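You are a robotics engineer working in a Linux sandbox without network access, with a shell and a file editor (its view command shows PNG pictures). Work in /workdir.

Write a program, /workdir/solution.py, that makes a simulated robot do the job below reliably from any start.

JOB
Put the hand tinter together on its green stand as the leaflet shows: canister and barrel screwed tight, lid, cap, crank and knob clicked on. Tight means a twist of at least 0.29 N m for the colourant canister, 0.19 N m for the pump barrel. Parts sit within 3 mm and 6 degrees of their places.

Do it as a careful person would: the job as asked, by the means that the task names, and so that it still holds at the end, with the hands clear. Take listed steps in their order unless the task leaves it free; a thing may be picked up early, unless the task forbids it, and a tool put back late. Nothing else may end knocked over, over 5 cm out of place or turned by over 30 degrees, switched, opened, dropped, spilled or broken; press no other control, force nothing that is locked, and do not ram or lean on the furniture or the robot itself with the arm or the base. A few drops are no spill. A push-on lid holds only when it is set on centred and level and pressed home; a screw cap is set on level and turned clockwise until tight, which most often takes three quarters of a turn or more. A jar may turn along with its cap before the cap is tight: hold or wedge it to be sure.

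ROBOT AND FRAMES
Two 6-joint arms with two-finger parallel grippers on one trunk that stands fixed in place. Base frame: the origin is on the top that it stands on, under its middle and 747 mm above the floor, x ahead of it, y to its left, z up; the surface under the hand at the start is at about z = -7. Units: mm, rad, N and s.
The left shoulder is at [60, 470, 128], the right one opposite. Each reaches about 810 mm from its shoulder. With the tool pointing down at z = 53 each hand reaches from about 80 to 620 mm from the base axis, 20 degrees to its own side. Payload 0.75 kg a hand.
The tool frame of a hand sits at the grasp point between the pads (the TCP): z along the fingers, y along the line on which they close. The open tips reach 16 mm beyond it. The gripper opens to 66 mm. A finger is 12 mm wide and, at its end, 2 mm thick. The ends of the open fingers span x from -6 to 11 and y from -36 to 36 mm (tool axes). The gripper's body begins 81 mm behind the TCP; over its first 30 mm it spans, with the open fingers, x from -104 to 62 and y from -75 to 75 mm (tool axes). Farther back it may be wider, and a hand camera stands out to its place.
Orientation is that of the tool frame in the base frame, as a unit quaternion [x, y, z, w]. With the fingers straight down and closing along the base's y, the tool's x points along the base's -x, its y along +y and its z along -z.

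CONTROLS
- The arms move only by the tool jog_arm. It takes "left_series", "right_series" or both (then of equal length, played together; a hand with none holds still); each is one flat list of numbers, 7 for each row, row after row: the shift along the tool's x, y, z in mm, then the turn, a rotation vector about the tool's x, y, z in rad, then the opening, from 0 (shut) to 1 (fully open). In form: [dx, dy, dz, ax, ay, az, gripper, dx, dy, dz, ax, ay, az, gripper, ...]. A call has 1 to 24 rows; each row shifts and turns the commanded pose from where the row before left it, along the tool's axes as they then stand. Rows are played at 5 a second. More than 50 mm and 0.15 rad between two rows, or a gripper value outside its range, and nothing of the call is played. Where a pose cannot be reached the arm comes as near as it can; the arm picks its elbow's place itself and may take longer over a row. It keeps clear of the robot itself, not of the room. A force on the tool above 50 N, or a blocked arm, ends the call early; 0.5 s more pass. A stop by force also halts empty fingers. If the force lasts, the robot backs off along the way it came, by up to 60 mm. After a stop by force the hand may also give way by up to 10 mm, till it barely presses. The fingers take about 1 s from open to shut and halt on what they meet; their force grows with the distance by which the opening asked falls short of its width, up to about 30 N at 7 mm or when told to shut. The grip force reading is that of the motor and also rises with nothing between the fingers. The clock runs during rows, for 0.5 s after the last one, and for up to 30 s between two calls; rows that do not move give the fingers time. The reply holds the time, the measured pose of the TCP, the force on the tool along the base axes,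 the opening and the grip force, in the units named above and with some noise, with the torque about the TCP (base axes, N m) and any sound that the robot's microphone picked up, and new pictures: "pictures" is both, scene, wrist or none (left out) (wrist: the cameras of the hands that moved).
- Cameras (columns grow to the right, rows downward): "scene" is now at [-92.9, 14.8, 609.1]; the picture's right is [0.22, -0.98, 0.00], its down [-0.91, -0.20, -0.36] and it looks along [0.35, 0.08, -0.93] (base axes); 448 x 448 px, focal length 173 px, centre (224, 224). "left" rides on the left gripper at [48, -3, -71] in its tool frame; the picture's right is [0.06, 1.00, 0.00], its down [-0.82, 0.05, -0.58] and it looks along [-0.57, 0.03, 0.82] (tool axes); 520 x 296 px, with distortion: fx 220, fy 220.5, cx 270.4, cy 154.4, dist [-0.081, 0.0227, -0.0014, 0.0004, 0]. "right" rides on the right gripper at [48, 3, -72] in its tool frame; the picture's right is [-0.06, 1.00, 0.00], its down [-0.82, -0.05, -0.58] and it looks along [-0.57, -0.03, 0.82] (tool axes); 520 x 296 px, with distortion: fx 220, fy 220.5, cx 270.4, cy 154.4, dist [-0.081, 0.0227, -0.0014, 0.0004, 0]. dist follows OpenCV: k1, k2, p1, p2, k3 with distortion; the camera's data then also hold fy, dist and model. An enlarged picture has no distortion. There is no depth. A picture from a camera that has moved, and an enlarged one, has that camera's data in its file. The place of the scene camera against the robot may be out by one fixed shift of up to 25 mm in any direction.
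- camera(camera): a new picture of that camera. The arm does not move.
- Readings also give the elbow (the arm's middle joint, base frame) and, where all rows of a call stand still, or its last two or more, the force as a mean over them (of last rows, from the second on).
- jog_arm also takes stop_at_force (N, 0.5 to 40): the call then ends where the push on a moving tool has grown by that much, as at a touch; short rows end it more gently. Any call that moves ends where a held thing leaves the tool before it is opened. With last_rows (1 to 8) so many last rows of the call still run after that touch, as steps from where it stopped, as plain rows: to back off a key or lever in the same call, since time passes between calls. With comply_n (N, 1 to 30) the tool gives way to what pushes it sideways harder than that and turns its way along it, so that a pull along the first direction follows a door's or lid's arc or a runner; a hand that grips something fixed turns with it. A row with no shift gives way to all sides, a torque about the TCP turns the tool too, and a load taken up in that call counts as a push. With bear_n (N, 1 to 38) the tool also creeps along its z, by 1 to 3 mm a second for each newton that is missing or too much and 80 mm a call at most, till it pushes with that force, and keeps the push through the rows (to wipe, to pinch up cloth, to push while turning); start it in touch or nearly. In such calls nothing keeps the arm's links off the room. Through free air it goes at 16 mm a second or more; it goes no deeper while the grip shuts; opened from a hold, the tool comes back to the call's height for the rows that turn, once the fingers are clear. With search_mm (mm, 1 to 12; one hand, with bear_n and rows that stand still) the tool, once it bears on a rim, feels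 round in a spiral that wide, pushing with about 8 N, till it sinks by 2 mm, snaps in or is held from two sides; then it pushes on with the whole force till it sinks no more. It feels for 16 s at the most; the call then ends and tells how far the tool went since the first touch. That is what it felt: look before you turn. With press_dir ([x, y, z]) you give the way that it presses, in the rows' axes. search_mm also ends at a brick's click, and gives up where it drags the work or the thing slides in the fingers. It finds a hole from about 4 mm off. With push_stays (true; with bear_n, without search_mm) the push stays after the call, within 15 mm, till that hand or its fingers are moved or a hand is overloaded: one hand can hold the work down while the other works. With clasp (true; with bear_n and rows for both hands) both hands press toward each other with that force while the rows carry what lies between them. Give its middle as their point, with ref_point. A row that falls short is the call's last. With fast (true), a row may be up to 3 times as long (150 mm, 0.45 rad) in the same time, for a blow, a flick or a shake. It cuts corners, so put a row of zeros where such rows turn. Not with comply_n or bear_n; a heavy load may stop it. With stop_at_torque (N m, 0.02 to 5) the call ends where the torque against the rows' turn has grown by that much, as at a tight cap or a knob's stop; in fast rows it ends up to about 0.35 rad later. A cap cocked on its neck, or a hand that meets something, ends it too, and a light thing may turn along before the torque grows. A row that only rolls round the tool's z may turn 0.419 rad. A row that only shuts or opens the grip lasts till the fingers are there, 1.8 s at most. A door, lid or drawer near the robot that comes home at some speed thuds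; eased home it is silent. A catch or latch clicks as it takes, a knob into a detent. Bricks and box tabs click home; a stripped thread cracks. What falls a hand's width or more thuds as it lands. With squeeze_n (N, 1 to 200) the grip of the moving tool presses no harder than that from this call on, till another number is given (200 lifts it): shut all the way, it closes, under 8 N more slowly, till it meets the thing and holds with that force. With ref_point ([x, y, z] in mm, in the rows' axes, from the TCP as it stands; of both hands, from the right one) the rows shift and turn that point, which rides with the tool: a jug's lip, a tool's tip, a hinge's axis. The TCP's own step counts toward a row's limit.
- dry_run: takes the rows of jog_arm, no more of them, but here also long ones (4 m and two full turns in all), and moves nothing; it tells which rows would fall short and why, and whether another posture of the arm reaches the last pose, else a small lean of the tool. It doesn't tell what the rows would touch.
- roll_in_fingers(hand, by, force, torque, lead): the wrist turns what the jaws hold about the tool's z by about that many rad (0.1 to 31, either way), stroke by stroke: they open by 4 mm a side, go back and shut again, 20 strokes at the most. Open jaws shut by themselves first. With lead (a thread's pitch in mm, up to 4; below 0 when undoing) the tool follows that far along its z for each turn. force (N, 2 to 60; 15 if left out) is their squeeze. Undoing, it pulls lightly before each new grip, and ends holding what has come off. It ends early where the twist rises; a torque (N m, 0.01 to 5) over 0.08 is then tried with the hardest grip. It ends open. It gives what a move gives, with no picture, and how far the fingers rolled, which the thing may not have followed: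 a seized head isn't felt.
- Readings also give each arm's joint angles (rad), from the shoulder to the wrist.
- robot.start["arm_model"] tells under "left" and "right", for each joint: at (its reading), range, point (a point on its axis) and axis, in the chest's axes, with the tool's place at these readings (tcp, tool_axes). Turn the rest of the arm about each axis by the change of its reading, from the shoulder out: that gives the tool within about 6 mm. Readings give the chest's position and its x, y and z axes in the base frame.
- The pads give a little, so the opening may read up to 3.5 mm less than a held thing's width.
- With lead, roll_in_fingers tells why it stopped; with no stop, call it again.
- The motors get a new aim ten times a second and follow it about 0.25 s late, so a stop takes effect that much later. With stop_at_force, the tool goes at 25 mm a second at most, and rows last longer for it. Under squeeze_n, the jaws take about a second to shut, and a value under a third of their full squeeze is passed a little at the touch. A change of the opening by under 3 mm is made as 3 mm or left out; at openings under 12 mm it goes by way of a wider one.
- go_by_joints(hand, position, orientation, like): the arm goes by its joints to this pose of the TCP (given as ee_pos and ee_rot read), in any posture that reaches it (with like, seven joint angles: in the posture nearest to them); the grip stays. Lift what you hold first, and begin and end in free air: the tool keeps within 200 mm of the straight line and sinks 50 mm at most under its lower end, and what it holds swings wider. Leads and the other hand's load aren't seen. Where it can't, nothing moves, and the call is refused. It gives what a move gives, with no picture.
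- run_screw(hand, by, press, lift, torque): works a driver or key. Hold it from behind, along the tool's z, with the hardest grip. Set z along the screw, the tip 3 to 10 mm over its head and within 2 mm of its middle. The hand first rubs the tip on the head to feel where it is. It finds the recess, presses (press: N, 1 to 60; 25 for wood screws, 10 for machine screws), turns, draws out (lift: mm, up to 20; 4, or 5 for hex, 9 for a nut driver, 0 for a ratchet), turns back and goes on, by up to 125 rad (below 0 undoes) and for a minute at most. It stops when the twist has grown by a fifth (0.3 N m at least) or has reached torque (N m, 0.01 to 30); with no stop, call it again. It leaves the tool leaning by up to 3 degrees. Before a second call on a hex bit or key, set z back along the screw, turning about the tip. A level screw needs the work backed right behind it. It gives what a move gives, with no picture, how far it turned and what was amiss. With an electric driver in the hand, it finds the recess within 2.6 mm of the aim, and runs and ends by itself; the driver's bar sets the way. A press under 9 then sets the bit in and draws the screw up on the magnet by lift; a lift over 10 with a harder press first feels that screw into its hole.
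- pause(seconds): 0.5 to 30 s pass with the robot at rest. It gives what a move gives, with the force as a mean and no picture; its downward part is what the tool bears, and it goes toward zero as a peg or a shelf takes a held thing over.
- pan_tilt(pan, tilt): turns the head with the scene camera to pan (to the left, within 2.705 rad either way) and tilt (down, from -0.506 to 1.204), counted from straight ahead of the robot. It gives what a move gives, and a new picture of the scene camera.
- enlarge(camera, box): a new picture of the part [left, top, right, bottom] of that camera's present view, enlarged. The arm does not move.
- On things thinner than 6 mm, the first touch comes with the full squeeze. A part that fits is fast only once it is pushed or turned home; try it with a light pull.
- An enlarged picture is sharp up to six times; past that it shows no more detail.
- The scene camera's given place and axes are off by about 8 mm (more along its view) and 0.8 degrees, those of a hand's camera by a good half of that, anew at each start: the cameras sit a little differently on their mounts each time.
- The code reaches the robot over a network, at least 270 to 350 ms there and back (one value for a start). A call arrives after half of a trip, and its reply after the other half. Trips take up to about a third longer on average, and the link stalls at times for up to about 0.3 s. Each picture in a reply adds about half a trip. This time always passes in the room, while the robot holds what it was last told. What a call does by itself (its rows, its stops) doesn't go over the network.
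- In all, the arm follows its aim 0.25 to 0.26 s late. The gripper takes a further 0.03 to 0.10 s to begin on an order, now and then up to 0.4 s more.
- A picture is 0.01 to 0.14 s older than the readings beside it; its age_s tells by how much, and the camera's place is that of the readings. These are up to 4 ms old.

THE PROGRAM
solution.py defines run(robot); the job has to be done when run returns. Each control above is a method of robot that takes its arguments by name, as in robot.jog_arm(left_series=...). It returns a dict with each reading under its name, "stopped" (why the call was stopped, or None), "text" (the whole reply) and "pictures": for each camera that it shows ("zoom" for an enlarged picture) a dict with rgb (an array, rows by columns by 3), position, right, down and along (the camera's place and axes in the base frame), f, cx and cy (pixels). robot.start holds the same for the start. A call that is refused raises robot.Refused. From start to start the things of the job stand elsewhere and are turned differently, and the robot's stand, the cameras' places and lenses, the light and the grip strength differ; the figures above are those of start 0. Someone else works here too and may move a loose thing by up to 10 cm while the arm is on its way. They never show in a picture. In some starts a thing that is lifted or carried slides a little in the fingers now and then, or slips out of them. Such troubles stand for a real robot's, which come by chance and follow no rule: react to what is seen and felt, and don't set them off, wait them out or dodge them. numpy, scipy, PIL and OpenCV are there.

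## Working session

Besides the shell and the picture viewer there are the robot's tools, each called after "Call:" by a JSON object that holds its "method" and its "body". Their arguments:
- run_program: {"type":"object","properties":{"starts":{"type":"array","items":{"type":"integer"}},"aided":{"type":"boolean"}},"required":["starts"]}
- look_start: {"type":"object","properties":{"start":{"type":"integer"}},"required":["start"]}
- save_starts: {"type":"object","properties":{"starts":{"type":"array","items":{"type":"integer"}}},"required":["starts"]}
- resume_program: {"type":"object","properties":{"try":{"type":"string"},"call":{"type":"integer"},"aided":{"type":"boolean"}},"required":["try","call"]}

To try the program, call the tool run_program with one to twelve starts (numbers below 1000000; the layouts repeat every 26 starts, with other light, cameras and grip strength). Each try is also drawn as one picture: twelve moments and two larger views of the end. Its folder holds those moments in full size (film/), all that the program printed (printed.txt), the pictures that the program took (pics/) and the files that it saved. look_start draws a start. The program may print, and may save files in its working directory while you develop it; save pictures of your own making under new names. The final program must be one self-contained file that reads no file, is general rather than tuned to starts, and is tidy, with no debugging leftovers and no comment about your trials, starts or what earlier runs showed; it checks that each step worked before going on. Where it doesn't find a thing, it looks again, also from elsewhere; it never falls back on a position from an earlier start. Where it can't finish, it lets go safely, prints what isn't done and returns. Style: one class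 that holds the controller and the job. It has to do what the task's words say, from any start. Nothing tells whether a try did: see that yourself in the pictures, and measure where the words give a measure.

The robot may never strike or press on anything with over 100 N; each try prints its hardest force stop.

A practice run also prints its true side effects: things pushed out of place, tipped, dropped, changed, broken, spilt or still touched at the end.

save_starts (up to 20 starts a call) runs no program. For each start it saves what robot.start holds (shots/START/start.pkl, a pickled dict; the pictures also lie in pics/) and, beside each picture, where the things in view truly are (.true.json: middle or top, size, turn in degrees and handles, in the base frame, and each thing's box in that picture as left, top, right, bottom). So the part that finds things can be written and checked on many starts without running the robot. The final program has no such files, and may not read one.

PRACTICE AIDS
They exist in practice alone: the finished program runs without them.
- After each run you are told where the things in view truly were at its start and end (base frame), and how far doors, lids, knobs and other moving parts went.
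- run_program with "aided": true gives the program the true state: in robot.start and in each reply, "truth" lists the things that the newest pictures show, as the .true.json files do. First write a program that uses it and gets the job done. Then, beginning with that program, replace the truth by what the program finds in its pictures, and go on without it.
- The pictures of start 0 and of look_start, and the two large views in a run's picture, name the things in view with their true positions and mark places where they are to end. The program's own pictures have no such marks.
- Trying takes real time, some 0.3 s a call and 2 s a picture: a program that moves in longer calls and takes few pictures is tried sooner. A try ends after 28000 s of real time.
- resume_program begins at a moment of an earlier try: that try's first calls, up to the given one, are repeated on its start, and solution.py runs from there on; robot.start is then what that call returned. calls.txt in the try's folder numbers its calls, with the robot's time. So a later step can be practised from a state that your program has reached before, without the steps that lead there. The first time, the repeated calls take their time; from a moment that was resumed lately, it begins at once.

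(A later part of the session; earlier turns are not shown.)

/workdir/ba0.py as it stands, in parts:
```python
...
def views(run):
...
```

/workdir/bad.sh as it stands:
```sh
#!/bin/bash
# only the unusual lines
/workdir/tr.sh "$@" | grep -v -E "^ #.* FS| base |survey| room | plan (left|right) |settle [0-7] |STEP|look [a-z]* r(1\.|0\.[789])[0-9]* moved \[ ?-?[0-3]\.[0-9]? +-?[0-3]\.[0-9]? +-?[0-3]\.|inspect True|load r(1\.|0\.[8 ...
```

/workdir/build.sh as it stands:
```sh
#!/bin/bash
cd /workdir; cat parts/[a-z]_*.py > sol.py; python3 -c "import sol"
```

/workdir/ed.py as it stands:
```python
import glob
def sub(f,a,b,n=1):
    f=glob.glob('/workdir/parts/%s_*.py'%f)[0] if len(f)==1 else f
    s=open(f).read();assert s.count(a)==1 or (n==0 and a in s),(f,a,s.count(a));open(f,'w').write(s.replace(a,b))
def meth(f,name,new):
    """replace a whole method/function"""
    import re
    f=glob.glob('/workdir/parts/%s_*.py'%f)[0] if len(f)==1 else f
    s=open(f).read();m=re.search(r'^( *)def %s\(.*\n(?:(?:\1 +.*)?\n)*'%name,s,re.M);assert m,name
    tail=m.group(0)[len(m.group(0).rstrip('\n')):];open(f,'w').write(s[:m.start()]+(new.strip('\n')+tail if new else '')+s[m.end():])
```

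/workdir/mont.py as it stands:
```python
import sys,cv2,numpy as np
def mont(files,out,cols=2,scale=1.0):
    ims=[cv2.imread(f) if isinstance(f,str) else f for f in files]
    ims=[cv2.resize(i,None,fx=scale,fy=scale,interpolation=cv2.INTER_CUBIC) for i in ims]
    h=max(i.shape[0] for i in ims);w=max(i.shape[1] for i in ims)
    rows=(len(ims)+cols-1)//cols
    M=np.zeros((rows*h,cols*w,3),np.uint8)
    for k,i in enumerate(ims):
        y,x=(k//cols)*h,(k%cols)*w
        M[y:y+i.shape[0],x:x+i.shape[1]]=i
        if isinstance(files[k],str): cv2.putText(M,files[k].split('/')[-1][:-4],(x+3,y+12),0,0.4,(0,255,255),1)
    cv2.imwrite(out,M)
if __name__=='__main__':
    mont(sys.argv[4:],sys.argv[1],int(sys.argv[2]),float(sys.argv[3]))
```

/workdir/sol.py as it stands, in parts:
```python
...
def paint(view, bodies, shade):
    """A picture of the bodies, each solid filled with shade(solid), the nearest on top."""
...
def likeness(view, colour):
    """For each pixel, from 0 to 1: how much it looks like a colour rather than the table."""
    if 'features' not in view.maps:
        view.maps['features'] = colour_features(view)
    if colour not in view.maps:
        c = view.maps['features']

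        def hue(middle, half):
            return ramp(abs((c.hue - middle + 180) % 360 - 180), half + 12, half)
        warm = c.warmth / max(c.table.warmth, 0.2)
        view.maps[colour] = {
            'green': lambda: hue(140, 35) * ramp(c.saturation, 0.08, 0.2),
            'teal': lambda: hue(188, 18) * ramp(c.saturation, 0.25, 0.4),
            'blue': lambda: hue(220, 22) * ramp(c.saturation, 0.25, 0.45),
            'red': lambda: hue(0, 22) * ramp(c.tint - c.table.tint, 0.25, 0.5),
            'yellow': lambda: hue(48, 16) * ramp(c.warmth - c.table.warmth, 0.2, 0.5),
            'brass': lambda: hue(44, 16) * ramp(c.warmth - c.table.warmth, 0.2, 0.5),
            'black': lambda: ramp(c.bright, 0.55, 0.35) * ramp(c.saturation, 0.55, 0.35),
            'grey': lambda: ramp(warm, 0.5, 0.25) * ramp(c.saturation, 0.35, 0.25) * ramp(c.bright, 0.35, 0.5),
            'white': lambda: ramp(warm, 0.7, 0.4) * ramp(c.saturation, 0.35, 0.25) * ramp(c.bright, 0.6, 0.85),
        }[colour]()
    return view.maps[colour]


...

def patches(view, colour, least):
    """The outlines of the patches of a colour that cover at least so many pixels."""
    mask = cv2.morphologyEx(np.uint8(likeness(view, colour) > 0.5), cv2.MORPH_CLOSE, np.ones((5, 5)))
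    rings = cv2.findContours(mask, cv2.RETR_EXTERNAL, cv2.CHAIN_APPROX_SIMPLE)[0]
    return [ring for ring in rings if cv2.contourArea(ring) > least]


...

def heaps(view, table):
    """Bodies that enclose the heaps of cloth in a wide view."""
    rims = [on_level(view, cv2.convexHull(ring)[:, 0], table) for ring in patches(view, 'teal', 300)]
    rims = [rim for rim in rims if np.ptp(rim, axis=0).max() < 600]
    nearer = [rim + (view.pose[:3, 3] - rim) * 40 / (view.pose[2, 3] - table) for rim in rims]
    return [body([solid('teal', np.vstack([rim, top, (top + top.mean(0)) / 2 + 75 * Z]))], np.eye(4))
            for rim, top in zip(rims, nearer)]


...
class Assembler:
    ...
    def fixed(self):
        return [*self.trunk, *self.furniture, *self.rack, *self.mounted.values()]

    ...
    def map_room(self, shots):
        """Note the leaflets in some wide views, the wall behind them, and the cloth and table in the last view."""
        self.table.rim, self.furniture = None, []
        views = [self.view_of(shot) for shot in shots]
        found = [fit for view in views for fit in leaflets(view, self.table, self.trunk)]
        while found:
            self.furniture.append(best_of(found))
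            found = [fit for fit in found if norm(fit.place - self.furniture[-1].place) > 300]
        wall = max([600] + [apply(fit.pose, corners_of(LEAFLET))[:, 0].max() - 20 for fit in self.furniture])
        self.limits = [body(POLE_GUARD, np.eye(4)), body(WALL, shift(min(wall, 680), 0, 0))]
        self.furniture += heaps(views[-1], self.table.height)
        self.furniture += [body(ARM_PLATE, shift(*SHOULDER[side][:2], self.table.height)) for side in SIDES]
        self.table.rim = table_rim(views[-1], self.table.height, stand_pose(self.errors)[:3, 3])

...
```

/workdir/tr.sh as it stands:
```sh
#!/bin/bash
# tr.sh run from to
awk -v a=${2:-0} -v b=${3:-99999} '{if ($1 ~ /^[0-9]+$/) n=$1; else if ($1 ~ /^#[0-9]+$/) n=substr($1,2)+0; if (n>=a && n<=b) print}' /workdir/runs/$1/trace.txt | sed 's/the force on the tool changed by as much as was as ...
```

```bash
cd /workdir && cat > /tmp/e.py <<'E'
from ed import *
sub('d',"hue(140, 35)","hue(145, 42)");sub('d',"hue(188, 18)","hue(188, 23)");sub('d',"hue(0, 22)","hue(4, 23)")
sub('d',"hue(48, 16)","hue(45, 18)");sub('d',"hue(44, 16)","hue(41, 18)")
sub('d','''def patches(view, colour, least):
    """The outlines of the patches of a colour that cover at least so many pixels."""
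    mask = cv2.morphologyEx(np.uint8(likeness(view, colour) > 0.5), cv2.MORPH_CLOSE, np.ones((5, 5)))
''','''def patches(view, colour, least, known=()):
    """The outlines of the patches of a colour that cover at least so many pixels, known things left out."""
    free = cv2.dilate(paint(view, known, lambda s: 1), np.ones((9, 9))) == 0
    mask = cv2.morphologyEx(np.uint8(likeness(view, colour) * free > 0.5), cv2.MORPH_CLOSE, np.ones((5, 5)))
''')
sub('d',"def heaps(view, table):","def heaps(view, table, known):");sub('d',"patches(view, 'teal', 300)","patches(view, 'teal', 300, known)")
sub('g',"heaps(views[-1], self.table.height)","heaps(views[-1], self.table.height, self.fixed())")
E
./py /tmp/e.py && ./build.sh; for s in 62 55 57; do echo == $s; ./bad.sh 050_start$s; done
```

```text
== 62
 36 t86 cal left 13 [-0.2 0.1 0.1 -1.8 -3.4 3. ] [-1.1 3.5 -9.8] stand [279.4 147. -8.7] -91.0
 61 t160 cal right 25 [ 0.5 0.5 -0.2 -3.3 -0.4 3.4] [ 0.8 -0.6 1.3] stand [279.6 147.2 -7.8] -91.1
 85 t228 load r0.96 sh0.80 [ 1. 0.7 -1.1] [ 0. 2.8 -0.2]
 129 t289 load r1.08 sh0.58 [-1.3 0.1 -4.3] [-0.1 0.2 0.5]
 182 t402 screw sum 19.3 n5 5.8/0.12 5.8/0.05 1.6/-0.60 0.4/0.43
 331 t627 load r0.90 sh0.57 [-1.1 0.8 -0.5] [-0. -0.4 -0.9]
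crank: the hand met something
 364 t691 look valve r1.02 moved [-5.5 -0.4 3.7] tilt 0 sunk -0.4
 375 t714 take right score -4.2 slant 15 site 18 w 30.0 [518. -49.4 21. ]
valve: the fingers met something
 447 t857 load r0.97 sh0.64 [-1.4 0.2 2. ] [-0. -4.6 -0.7]
 480 t914 load r1.18 sh1.00 [ 1.6 0.5 -2.4] [-0. -0.1 0. ]
 619 t1133 screw sum 20.4 n22 1.0/0.07 0.7/0.08 0.6/-0.24 0.4/0.38
 654 t1182 lower 3 [ 46. 1. 164.3] HIGH F [-2.6, 4.2, 3.5]
 655 t1184 drive 164.6 9:257/12
 679 t1226 drive 97.7 9:245/6 9:236/8 9:230/8 9:222/9 9:215/7 9:208/8 9:200/8 9:194/8 9:191/10 12:191/13
 691 t1245 look cap r1.02 moved [ 0.4 1.7 -5. ] tilt 0 sunk -0.5
 758 t1343 load r0.87 sh0.88 [-0.6 0.9 0.7] [ 0.1 -4.1 0.3]
 815 t1420 settle 9 [ 0.2 0.6 -6. ] [ 0.7 -1.3 -5.5]
 821 t1428 lower 6 [ 46.3 0.8 201.5] HIGH F [0.3, 0.4, 10.1]
 828 t1436 lower 4 [ 45.8 1.3 201.8] HIGH F [-1.7, 2.6, 3.5]
 833 t1442 lower 3 [ 45.9 1.3 202.1] HIGH F [-1.7, 3.9, 3.8]
 839 t1449 lower 3 [ 48. 1.4 203.7] HIGH F [-1.9, 1.9, 2.1]
 846 t1458 lower 4 [ 46.6 2.2 203.2] HIGH F [-1.9, 2.3, 5.2]
 880 t1517 END [] 1678s cpu 115 mem 217
== 55
 36 t88 cal left 13 [ 0.1 0.1 -0.3 -1.2 -1.6 -2.2] [ 2.8 -4.1 -2.8] stand [238.5 111.5 -4.3] -92.8
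 61 t170 cal right 25 [ 0.9 0.5 0.2 -3.6 -0.7 -0.9] [-0.4 -2.4 1.8] stand [236.6 110.4 -4.9] -92.9
 129 t304 load r1.14 sh0.69 [ 0. 0.2 -3.2] [ 0.1 -0. -0.3]
 140 t318 settle 8 [-0.9 -0.5 -5.7] [-0.8 -0.2 -5.5]
 185 t415 screw sum 19.3 n5 5.8/0.12 5.8/0.10 1.6/-0.63 0.4/0.69
 320 t635 load r0.94 sh0.73 [-1.6 0.2 1.9] [ 0.1 1.3 -0.4]
 344 t664 take left score -2.4 slant 40 site 14 w 31.0 [ 99.9 271.5 12.1]
crank: the fingers met something
 369 t712 load r0.87 sh0.81 [-0.4 -0.6 1.5] [ 0.3 -3.5 -0.5]
 380 t726 settle 8 [-0.3 0.4 -3.9] [ 0.6 -1.2 -4.2]
 508 t949 load r1.03 sh1.00 [0.4 0.3 3. ] [-0.1 -0.4 0.1]
 633 t1132 screw sum 19.2 n21 1.0/0.13 1.0/0.31 0.2/-0.34 0.4/0.98
 680 t1210 drive 97.3 9:250/11 12:250/13 15:249/14 18:248/20 21:247/21 24:246/23 27:241/25 27:230/24 27:219/24 27:208/24 27:197/25 27:188/26
 701 t1237 take left score 6.7 slant 15 site 12 w 47.9 [410.1 -22.3 17.6]
cap: the fingers met something
 741 t1292 lower 15 [ 45.6 0. 168. ] HIGH F [0.0, -0.7, 1.7]
 777 t1353 look collar r1.05 moved [-0.4 -4.5 -3.7] tilt 0 sunk 0.4
 870 t1523 look knob r0.76 moved [ 55.2 -19.2 -0.6] tilt 0 sunk -0.3
 916 t1600 END [] 1777s cpu 160 mem 219
== 57
 37 t96 cal left 13 [-1.1 0.2 -0.1 3.5 1.5 1.5] [1.9 0.6 2. ] stand [171.7 145.3 -3. ] -75.5
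 67 t193 cal right 25 [ 2. 0.4 -0.5 -2.1 -1.4 2.4] [ 1.5 -3.7 -2.5] stand [169.5 144. -3.6] -74.8
 74 t233 look seal r1.03 moved [4.4 1.4 0.3] tilt 0 sunk 0.6
 #75 left hand would fall short: row 1 (row 1: the arm would meet the robot's body; short by 5.0 mm and 0.017 rad; another posture of the ar
 #85 left hand out of reach, approached as far as the arm can: row 2 (row 2: the arm would meet the robot's body; short by 4.0 mm and 0.0 ra
 85 t247 take left score -32.7 slant 15 site 8 w 52.1 [146.4 360.5 15.7]
seal: the fingers met something
 #92 left hand would fall short: row 1 (row 1: the arm would meet the robot's body; short by 5.0 mm and 0.0 rad; no clear posture reaches th
 136 t315 look canister r0.97 moved [ 7.8 0.6 -0.5] tilt 90 sunk -0.3
 206 t446 screw sum 19.5 n5 5.8/0.11 5.8/0.12 1.7/-0.59 0.4/0.46
 337 t632 load r0.59 sh0.63 [-1.1 -0.1 4.4] [ 0.6 2.9 -1.6]
 354 t654 inspect False r0.88 s0.76 sh1.00 [1.5 0.3 0.6] [-0.5 -0.7 8.6] T [21. 7.] yaw7 tilt0 foot199
 358 t664 inspect False r1.06 s0.92 sh1.00 [ 3.6 1.3 -1.1] [-1.2 -0.1 7.2] T [20. 9.] yaw7 tilt0 foot199
crank: it does not sit on its place
 362 t674 inspect False r1.06 s0.92 sh1.00 [ 2.8 1.6 -0.6] [-1.4 -0.4 6.9] T [21. 9.] yaw7 tilt0 foot199
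 427 t775 slow route 1.9
 432 t786 load r0.99 sh0.75 [ 1. 0. -1.5] [ 0.2 -0.5 -0.4]
 454 t821 look barrel r1.17 moved [-3.4 -6.8 0.3] tilt 93 sunk 0.6
 470 t846 load r1.12 sh0.62 [-2.4 0.2 2.5] [ 0. -0.1 0.1]
 686 t1138 screw sum 19.2 n40 0.5/0.14 0.5/0.17 0.4/-0.26 0.4/0.49
 716 t1182 lower 4 [ 40.1 -1. 165.5] HIGH F [-0.4, 3.2, 4.9]
 717 t1184 drive 164.3 9:257/9
 723 t1191 lower 3 [ 44. -0.2 164.4] HIGH F [-0.9, 2.9, 3.1]
 724 t1193 drive 164.4 9:257/11
 736 t1206 lower 4 [ 46.1 0.9 164.4] HIGH F [-1.5, 3.3, 2.8]
 737 t1208 drive 163.8 9:256/11
 746 t1218 lower 4 [ 45.3 -1.9 163.9] HIGH F [-0.9, 3.5, 4.7]
 747 t1220 drive 163.3 9:256/10
 758 t1232 settle 9 [-2. 1.8 -5.3] [-0.8 -1.5 -5.9]
 762 t1237 lower 4 [ 45. -1. 163.6] HIGH F [-0.3, 1.8, 5.9]
 768 t1246 load r0.82 sh0.85 [ 2.6 -0. -15.5] [0.1 9.3 0.1]
 768 t1246 drive 167.6 9:256/13 12:255/14 15:255/18 18:252/18 21:244/18
 794 t1294 drive 95.8 9:236/9 12:235/12 15:232/15 18:225/15 18:215/16 18:205/16 18:193/15 18:184/15 18:176/18 18:175/18 21:173/23 24:172/26
 901 t1477 look collar r1.07 moved [-7.6 2.4 -0.4] tilt 0 sunk -0.0
 929 t1515 settle 8 [ 0.5 -0.2 -3.9] [ 0.3 -1.4 -4.1]
 968 t1565 take left score 9.2 slant 0 site 19 w 28.4 [215.6 -7.5 28.3]
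1002 t1622 END [] 1825s cpu 123 mem 226
```

```bash
cd /workdir && cat rd.py; ./tr.sh 050_start62 331 378; python3 rd.py 050_start62 343 358;  python3 rd.py 050_start62 369 375; echo; python3 rd.py 050_start55 339 344; python3 rd.py 050_start55 696 701
```

```text
import sys,pickle,glob,numpy as np
run=sys.argv[1];a,b=int(sys.argv[2]),int(sys.argv[3])
L=pickle.load(open(glob.glob(f'/workdir/runs/{run}/log.pkl')[0],'rb'))
for i in range(a,min(b+1,len(L))):
    n,k,r=L[i]
    if 'left_ee_pos' not in r: print(i,n,r.get('refused',''));continue
    h='right' if 'right_series' in k else 'left';s=np.array(k.get(h+'_series',[])).reshape(-1,7)
    print(i,n,h[0],len(s),{x:y for x,y in k.items() if 'series' not in x and x!='press_dir'},'t',r['time'],r[h+'_ee_pos'],'F',r[h+'_wrist_force'],'Tz',r[h+'_wrist_torque'][2],'w',r[h+'_width'],'g',r[h+'_gripper_force'],(r['stopped'] or '').split('): ')[-1][:28])
 331 t627 load r0.90 sh0.57 [-1.1 0.8 -0.5] [-0. -0.4 -0.9]
 331 t627 base s0.95 sh0.56 [ 1.1 -0.5 0.8]
 335 t633 settle 1 [ 0.5 -0.1 -4.3] [ 0.8 -1. -4.2]
 341 t642 lower 6 [-39.1 -2.4 198. ] ok F [2.1, -1.3, 9.3]
 345 t646 base s0.56 sh0.79 [ 0.9 -0.2 0.6]
 345 t646 inspect True r0.87 s0.78 sh0.95 [ 1.3 -0.1 0.2] [ 0.1 -0.1 0.3] T [12. -8.] yaw0 tilt0 foot199
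 351 t657 settle 1 [-0.1 -0.2 -4.8] [ 0.5 -0.6 -4.8]
 #354 the force on the tool passed its limit at 50 N (the readings heard: snap F [-1.4, 1.6, 3.9] Tz 0.04 w 10.7 {'bear_n': 25}
crank: the hand met something
 356 t666 STEP crank 799s
 356 t666 STEP valve 799s
 356 t666 plan right via [128.5 111.5] z0.0 -33.9 4.0s
 364 t691 look valve r1.02 moved [-5.5 -0.4 3.7] tilt 0 sunk -0.4
 364 t691 plan right via [120. 120.] z1.0 -5.3 12.6s
 368 t702 look valve r1.10 moved [ 0.9 -0.2 -0. ] tilt 0 sunk -0.4
 368 t702 plan right via [120. 120.] z1.0 -4.2 7.0s
 375 t714 take right score -4.2 slant 15 site 18 w 30.0 [518. -49.4 21. ]
valve: the fingers met something
 376 t717 STEP valve 860s
 376 t717 plan left direct -16.8 1.2s
343 jog_arm l 1 {} t 644.0 [281.1, 201.3, 218.2] F [3.1, -1.8, 0.8] Tz 0.02 w 30.7 g 0.0 
344 jog_arm l 7 {} t 646.2 [309.5, 208.6, 254.9] F [-5.0, 3.3, -2.7] Tz -0.01 w 30.7 g 0.0 
345 enlarge 
346 jog_arm l 1 {} t 648.2 [309.9, 208.2, 254.8] F [-1.7, 1.4, -1.3] Tz -0.06 w 10.7 g 0.1 
347 jog_arm l 10 {} t 651.2 [273.4, 200.8, 262.5] F [2.7, -3.2, 2.7] Tz 0.1 w 10.7 g 0.1 
348 jog_arm l 6 {'stop_at_force': 22.0} t 653.5 [274.3, 199.6, 240.9] F [0.1, -0.7, 2.0] Tz -0.04 w 10.7 g 0.0 
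349 jog_arm l 2 {'stop_at_force': 22.0} t 654.7 [274.9, 200.5, 234.8] F [0.7, -0.7, 1.4] Tz 0.02 w 10.7 g 0.1 
350 jog_arm l 2 {'stop_at_force': 22.0} t 655.9 [276.4, 201.0, 229.2] F [2.7, -2.3, 2.0] Tz -0.02 w 10.7 g 0.0 
351 jog_arm l 1 {} t 657.0 [275.9, 201.4, 229.2] F [2.1, -1.1, 0.2] Tz 0.02 w 10.7 g 0.1 
352 jog_arm l 2 {} t 658.3 [276.7, 200.3, 224.8] F [-1.0, 1.5, 0.7] Tz -0.06 w 10.7 g 0.1 
353 jog_arm l 7 {'bear_n': 15} t 660.5 [277.2, 200.3, 224.3] F [-1.1, 1.4, 17.3] Tz 0.08 w 11.1 g 1.1 
354 jog_arm l 7 {'bear_n': 25} t 662.4 [276.4, 200.3, 223.2] F [-1.4, 1.6, 3.9] Tz 0.04 w 10.7 g 0.1 the force on the tool passed
355 go_by_joints l 0 {'hand': 'left', 'position': [276.63786318003804, 200.05987740522463, 231.41980495886133], 'like': [0.9119562597413143, -0.03644900459563466, 0.0, 1.6036054944178353, -0.03024041632131383, 1.5869906597957697, -2.238104800281141], 'orientation': [0.9998576640775308, -0.004083684275752592, 0.00805180419043504, -0.014252843836872638]} t 663.6 [275.9, 201.2, 222.9] F [-1.5, 1.1, -1.4] Tz -0.01 w 10.7 g 0.2 
356 jog_arm l 7 {} t 665.9 [275.3, 201.3, 272.4] F [-2.7, 2.6, -3.3] Tz -0.02 w 10.7 g 0.1 
357 dry_run 
358 dry_run 
369 dry_run 
370 dry_run 
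371 jog_arm r 4 {'stop_at_force': 22.0} t 709.2 [507.9, -52.7, 52.4] F [-5.2, -4.3, -1.1] Tz -0.03 w 30.0 g 0.1 
372 jog_arm r 3 {'stop_at_force': 22.0} t 711.0 [509.8, -52.1, 36.7] F [-5.2, -4.0, 0.3] Tz 0.01 w 30.0 g 0.1 
373 jog_arm r 2 {'stop_at_force': 22.0} t 712.3 [511.7, -49.0, 31.3] F [-7.1, -4.7, -0.3] Tz -0.04 w 30.0 g 0.1 
374 jog_arm r 1 {'stop_at_force': 22.0} t 713.5 [512.5, -48.1, 27.2] F [-4.3, -3.9, 0.5] Tz -0.02 w 30.0 g 0.2 
375 jog_arm r 1 {'stop_at_force': 22.0} t 714.5 [509.5, -44.3, 22.1] F [-5.8, -5.6, 0.6] Tz 0.02 w 30.0 g 0.1 

339 dry_run 
340 jog_arm l 5 {'stop_at_force': 22.0} t 658.9 [86.1, 259.3, 36.3] F [-0.8, -1.6, 1.3] Tz 0.02 w 31.0 g 0.2 
341 jog_arm l 4 {'stop_at_force': 22.0} t 660.7 [94.6, 265.8, 28.5] F [-0.8, -2.1, -0.9] Tz 0.03 w 31.0 g 0.1 
342 jog_arm l 2 {'stop_at_force': 22.0} t 662.0 [98.8, 270.1, 23.8] F [-0.3, -1.8, 1.3] Tz 0.02 w 31.0 g 0.1 
343 jog_arm l 2 {'stop_at_force': 22.0} t 663.2 [100.8, 270.6, 20.5] F [-3.1, -1.4, 11.4] Tz -0.1 w 31.0 g 0.0 
344 jog_arm l 2 {'stop_at_force': 22.0} t 664.5 [101.2, 270.3, 19.6] F [-2.0, -0.4, 14.3] Tz -0.18 w 31.0 g 0.0 
696 dry_run 
697 dry_run 
698 jog_arm l 5 {'stop_at_force': 22.0} t 1232.6 [412.4, -5.1, 46.9] F [-4.4, 4.4, 0.5] Tz 0.0 w 47.9 g 0.0 
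699 jog_arm l 4 {'stop_at_force': 22.0} t 1234.3 [410.7, -9.9, 32.9] F [-5.0, 5.8, -0.3] Tz 0.01 w 47.9 g 0.0 
700 jog_arm l 2 {'stop_at_force': 22.0} t 1235.8 [412.1, -11.9, 28.2] F [-0.3, 0.0, 1.1] Tz -0.04 w 47.9 g 0.0 
701 jog_arm l 2 {'stop_at_force': 22.0} t 1237.1 [411.8, -15.4, 27.9] F [-4.0, 4.9, 1.0] Tz -0.03 w 47.9 g 0.1 
```

```bash
cd /workdir && for s in 60 64 61; do echo == $s; ./bad.sh 050_start$s | grep -v " cal "; done
```

```text
== 60
 98 t262 settle 9 [-1.4 -0.8 -5.5] [-0.1 0.3 -5.6]
 143 t334 load r1.19 sh0.53 [-1.3 -0.2 -2.5] [ 0.3 0.5 -0.8]
 157 t353 inspect False r0.98 s0.59 sh0.70 [-0.9 -0.1 3.5] [-0.1 0.4 -0.6] T [-1. -3.] yaw-163 tilt0 foot85
 194 t441 screw sum 19.3 n5 5.8/0.08 5.8/0.07 1.6/-0.49 0.4/0.93
 256 t533 inspect False r0.98 s0.72 sh0.81 [-0.1 0.1 -0.1] [ 0.1 0. 90.3] T [-1. -3.] yaw11 tilt0 foot96
paddle: it does not sit on its place
 260 t541 inspect False r0.98 s0.70 sh0.81 [-0.2 -0.1 0.9] [-0. 0.3 90. ] T [-1. -3.] yaw11 tilt0 foot96
 267 t554 look paddle r0.73 moved [ 231.9 -129.5 -145.4] tilt 90 sunk 0.0
 267 t554 plan NONE
 270 t574 look paddle LOST
 270 t574 search paddle
 278 t603 plan NONE
 282 t638 look paddle LOST
 282 t638 search paddle
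 290 t670 plan NONE
paddle: no hand can get at it
 293 t700 inspect False r0.88 s0.72 sh0.85 [-0.3 0.2 1.1] [ -0.6 0.1 -169.5] T [-0. -3.] yaw11 tilt0 foot96
 407 t882 load r0.91 sh0.74 [0.3 0.4 0.4] [-0.2 4.6 0.3]
 445 t940 lower 2 [-40.1 -0.2 212.7] HIGH F [-0.8, 0.7, 0.6]
 453 t950 lower 5 [-39.5 0.8 212.8] HIGH F [0.2, 0.6, 0.0]
 537 t1096 load r1.20 sh0.98 [-0.6 0.3 0.1] [-0. 6.1 -0. ]
 685 t1329 screw sum 19.2 n19 1.1/0.08 1.1/0.15 0.4/-0.20 0.4/0.58
 691 t1338 look plunger r1.18 moved [-6. 1.6 0. ] tilt 0 sunk 4.0
 #704 the held thing left the tool F [-1.9, 8.2, -3.1] Tz 0.01 w 0.0 
 704 t1357 take left score 5.3 slant 30 site 82 w 0.0 [ 332.9 -107.3 89.3]
plunger: it slipped out of the fingers
 707 t1362 search plunger
 737 t1419 load r1.06 sh0.84 [0.7 0.2 1.5] [-0.1 5.2 -0.1]
 746 t1432 lower 4 [ 47.2 3.4 164.5] HIGH F [-0.7, 3.4, 3.7]
 747 t1434 drive 164.3 9:246/11
 760 t1448 lower 4 [ 46.7 5.6 163.8] HIGH F [-1.6, 3.1, 5.1]
 761 t1450 drive 163.6 9:246/11
 770 t1461 lower 3 [ 45.5 5. 164.2] HIGH F [-0.3, 2.4, 4.0]
 771 t1462 drive 163.9 9:246/12
 782 t1475 lower 3 [ 46.9 3.3 163.9] HIGH F [-0.7, 2.6, 5.4]
 783 t1477 drive 163.8 9:246/12
 793 t1488 settle 8 [-7.9 1.3 -6. ] [ 0.4 -0.8 -2.8]
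 796 t1492 lower 3 [ 47. 2.8 163.8] HIGH F [-1.3, 1.2, 4.5]
 797 t1494 drive 163.9 9:246/13
 804 t1502 lower 3 [ 46.4 0.8 164.1] HIGH F [-1.8, 2.7, 3.8]
 805 t1504 drive 164.0 9:246/12
 810 t1509 load r1.06 sh0.83 [1.1 0.4 0.7] [-0.5 1.3 -1.1]
 821 t1524 lower 4 [ 46.4 1.8 164.1] HIGH F [-1.5, 4.6, 5.5]
 822 t1526 drive 164.0 9:246/9
 833 t1539 lower 4 [ 47. 1.5 163.9] HIGH F [-0.5, 2.2, 4.7]
 834 t1541 drive 164.0 9:246/9
 845 t1553 lower 3 [ 47.3 -1. 164.5] HIGH F [-2.2, 4.1, 4.1]
 846 t1555 drive 164.0 9:246/14
 854 t1565 lower 3 [ 45.5 2.5 164.4] HIGH F [0.3, -0.4, 4.5]
 855 t1566 drive 164.3 9:247/12
 862 t1575 lower 4 [ 47.7 2.8 164.2] HIGH F [-0.3, 1.7, 5.1]
 863 t1577 drive 164.1 9:246/10
 871 t1586 lower 3 [ 46.9 3.6 164.3] HIGH F [-1.2, 1.6, 3.4]
 872 t1588 drive 164.2 9:246/10
 889 t1610 lower 5 [ 46.9 2.2 164.3] HIGH F [0.8, -4.1, 4.8]
 890 t1612 drive 164.2 9:246/10
 898 t1622 lower 3 [ 41.8 2.3 164.6] HIGH F [-1.0, 3.0, 3.3]
 899 t1623 drive 163.9 9:246/10
 912 t1638 lower 4 [ 47.2 3.3 163.8] HIGH F [0.2, 1.6, 3.5]
 913 t1640 drive 163.7 9:246/10
 923 t1652 lower 4 [ 47.8 3.8 163.9] HIGH F [-1.4, 2.5, 4.0]
 924 t1654 drive 163.8 9:246/12
 934 t1666 lower 3 [ 44.4 -1.7 164.4] HIGH F [-0.4, 3.3, 3.7]
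 935 t1668 drive 164.1 9:246/11
 942 t1676 lower 4 [ 45.9 1.7 164. ] HIGH F [-1.4, 4.1, 5.7]
 943 t1678 drive 163.9 9:246/13
plunger: it does not go in
 966 t1717 inspect False r0.00 s-1.00 sh-1.00 [165.8 -17.4 -99.5] [-0.1 0.9 -0.7] T [164. -36.] yaw35 tilt0 foot1
 971 t1725 look plunger r0.84 moved [-15.7 4. 2.2] tilt 0 sunk 0.2
 985 t1746 take left score 7.2 slant 15 site 82 w 10.9 [202.1 -86.3 84.9]
1006 t1786 drive 98.8 9:245/10 12:244/13 15:244/16 18:240/16 21:230/18 21:214/16 21:198/17 21:184/18 21:184/24 24:184/28
1141 t1976 take left score 9.2 slant 0 site 19 w 28.2 [379.3 22.1 22. ]
1157 t1998 lower 5 [ 46.9 1.1 202.9] HIGH F [-2.6, 6.8, 4.7]
1164 t2006 lower 4 [ 46.3 1.5 202.8] HIGH F [-2.1, 2.5, 4.1]
1172 t2016 lower 4 [ 47.1 1.4 203.1] HIGH F [-2.3, 5.2, 5.1]
1179 t2024 lower 4 [ 48.7 0.5 204.2] HIGH F [-0.8, 2.4, 4.9]
1213 t2077 END [] 2249s cpu 258 mem 235
== 64
 104 t256 look canister r1.32 moved [ 0.4 -4.2 -0.4] tilt 90 sunk -1.0
 130 t296 lower 4 [-39.1 -0.1 90.5] HIGH F [-2.6, 1.9, 8.2]
 135 t302 lower 3 [-40. -1.1 90.6] HIGH F [-1.9, 1.2, 7.7]
 146 t315 lower 4 [-39.7 1.1 90.1] HIGH F [-3.2, 1.5, 8.1]
 156 t327 lower 4 [-39.6 -0.3 90.3] HIGH F [-3.2, 3.2, 7.2]
 162 t334 lower 4 [-39. 3.2 89.8] HIGH F [-3.0, 2.6, 10.6]
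 167 t340 lower 3 [-40.1 -0.8 90.3] HIGH F [-3.7, 1.8, 8.9]
 179 t356 lower 4 [-38.1 1.3 90.2] HIGH F [-2.0, 0.7, 4.8]
 186 t365 lower 5 [-40. 0.7 90.3] HIGH F [0.2, -1.8, 8.3]
 194 t374 lower 4 [-37.7 -0.4 90.4] HIGH F [-1.5, 0.9, 6.8]
 201 t383 lower 4 [-38.8 -0.7 90.3] HIGH F [-3.0, 1.0, 8.8]
 211 t394 settle 9 [ 1.9 2.2 -4.1] [-0.2 0.4 -5.3]
 258 t497 screw sum 19.3 n5 5.8/0.10 5.8/0.12 1.5/-0.83 0.4/0.72
 280 t527 load r1.12 sh0.93 [ 1.5 0.7 -2.2] [ 0.2 -0.4 0.3]
 498 t880 look valve LOST
 498 t880 search valve
 571 t1006 load r1.23 sh0.92 [ 1.2 -1.2 -1.9] [ 0.1 -0.4 0.1]
 672 t1175 screw sum 19.2 n17 1.2/0.06 1.2/0.04 1.0/-0.18 0.4/0.61
 694 t1204 load r0.95 sh0.88 [ 0.3 0.3 -2.7] [0.1 0.1 0. ]
 721 t1250 drive 99.7 9:246/10 12:245/11 15:239/11 15:232/11 15:219/11 15:209/12 15:198/10 15:186/11 15:186/15 18:186/19
 730 t1266 inspect False r1.01 s0.78 sh1.00 [-0.1 0. 5.5] [ 0. -0.2 -0.1] T [-1. -2.] yaw13 tilt0 foot98
 756 t1308 inspect False r0.79 s0.53 sh1.00 [ 0.5 -0.8 8.9] [-0.7 -0.4 -0.1] T [-4. -1.] yaw13 tilt3 foot97
 761 t1320 inspect False r0.55 s0.28 sh0.88 [-0.5 0.3 0.3] [ 0.1 0.1 -0.4] T [-4. -1.] yaw13 tilt3 foot97
plunger: it is not home
 787 t1366 load r1.13 sh0.95 [ 1.8 -0.4 -0.7] [-0. -0.3 -0.3]
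 865 t1478 settle 9 [ 1.1 0.4 -5.3] [ 1.8 -1.7 -5.4]
 937 t1583 END [] 1795s cpu 143 mem 226
== 61
 107 t280 look canister r0.87 moved [ 0.4 -4.2 -0.1] tilt 90 sunk -0.4
 123 t305 load r0.91 sh0.46 [2. 0.3 0.4] [-0. -2.5 -0. ]
 130 t316 lower 3 [-39.3 0.4 91.9] HIGH F [-1.3, 2.7, 5.0]
 138 t326 lower 4 [-38.4 -0.5 91.7] HIGH F [-1.5, 3.1, 5.6]
 143 t332 lower 3 [-40. -0.5 91.6] HIGH F [-0.6, 2.6, 6.2]
 194 t441 screw sum 19.3 n5 5.8/0.12 5.8/0.07 1.5/-0.21 0.4/0.42
 321 t643 load r0.97 sh0.78 [-0.3 0.5 -2.2] [-0.3 2.3 -0.1]
 373 t724 load r0.98 sh0.77 [ 1.5 -0.3 -0.3] [ 0.1 -0.6 -0.2]
 414 t790 load r1.18 sh1.00 [-1.5 -0.2 0.2] [-0.2 -0.3 -0.7]
 542 t993 screw sum 19.6 n21 1.0/0.09 1.0/0.13 0.4/-0.20 0.4/0.73
 564 t1026 load None [-0. 0. 0.] [-0. 0. 0.]
plunger: it does not lie well between the fingers
 577 t1054 inspect False r0.00 s-1.00 sh-1.00 [175.3 -34.5 -72.6] [0.4 0.4 0.1] T [176. -32.] yaw-8 tilt0 foot2
 582 t1062 look plunger r0.87 moved [ -0.3 -1.6 -25.5] tilt 0 sunk 0.1
 616 t1122 drive 99.4 9:233/6 9:219/6 9:204/5 9:192/5 9:183/11 9:183/10 12:183/14
 664 t1192 lower 15 [ 45.5 0.4 163.6] HIGH F [-3.2, 1.5, 7.1]
 670 t1200 lower 4 [ 45.1 1. 163.8] HIGH F [-3.7, 5.9, 6.3]
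 675 t1206 lower 3 [ 46.1 0.9 164.4] HIGH F [-2.4, 5.6, 5.8]
 703 t1247 settle 9 [-0.5 -0.2 -5.3] [ 0.3 -0.9 -4.6]
 731 t1291 load r0.83 sh0.83 [-1.5 -0.2 0.8] [-0. 0.2 0.1]
 782 t1366 load r1.04 sh0.93 [0.3 0.5 0.5] [ 0. -3.2 0. ]
 794 t1382 lower 5 [ 46.2 0.7 203.1] HIGH F [0.3, -0.1, 6.3]
 825 t1433 END [] 1625s cpu 110 mem 222
```

```bash
cd /workdir && python3 mont.py /tmp/m.jpg 3 1.15 runs/050_start60/v0256_inspect.jpg runs/050_start60/v0293_inspect.jpg runs/050_start60/v0267_look.jpg runs/050_start64/v0730_inspect.jpg runs/050_start64/v0756_inspect.jpg runs/050_start61/v0564_load.jpg runs/050_start60/v0737_load.jpg runs/050_start60/v0810_load.jpg runs/050_start60/v0157_inspect.jpg
```

```text
(no output)
```

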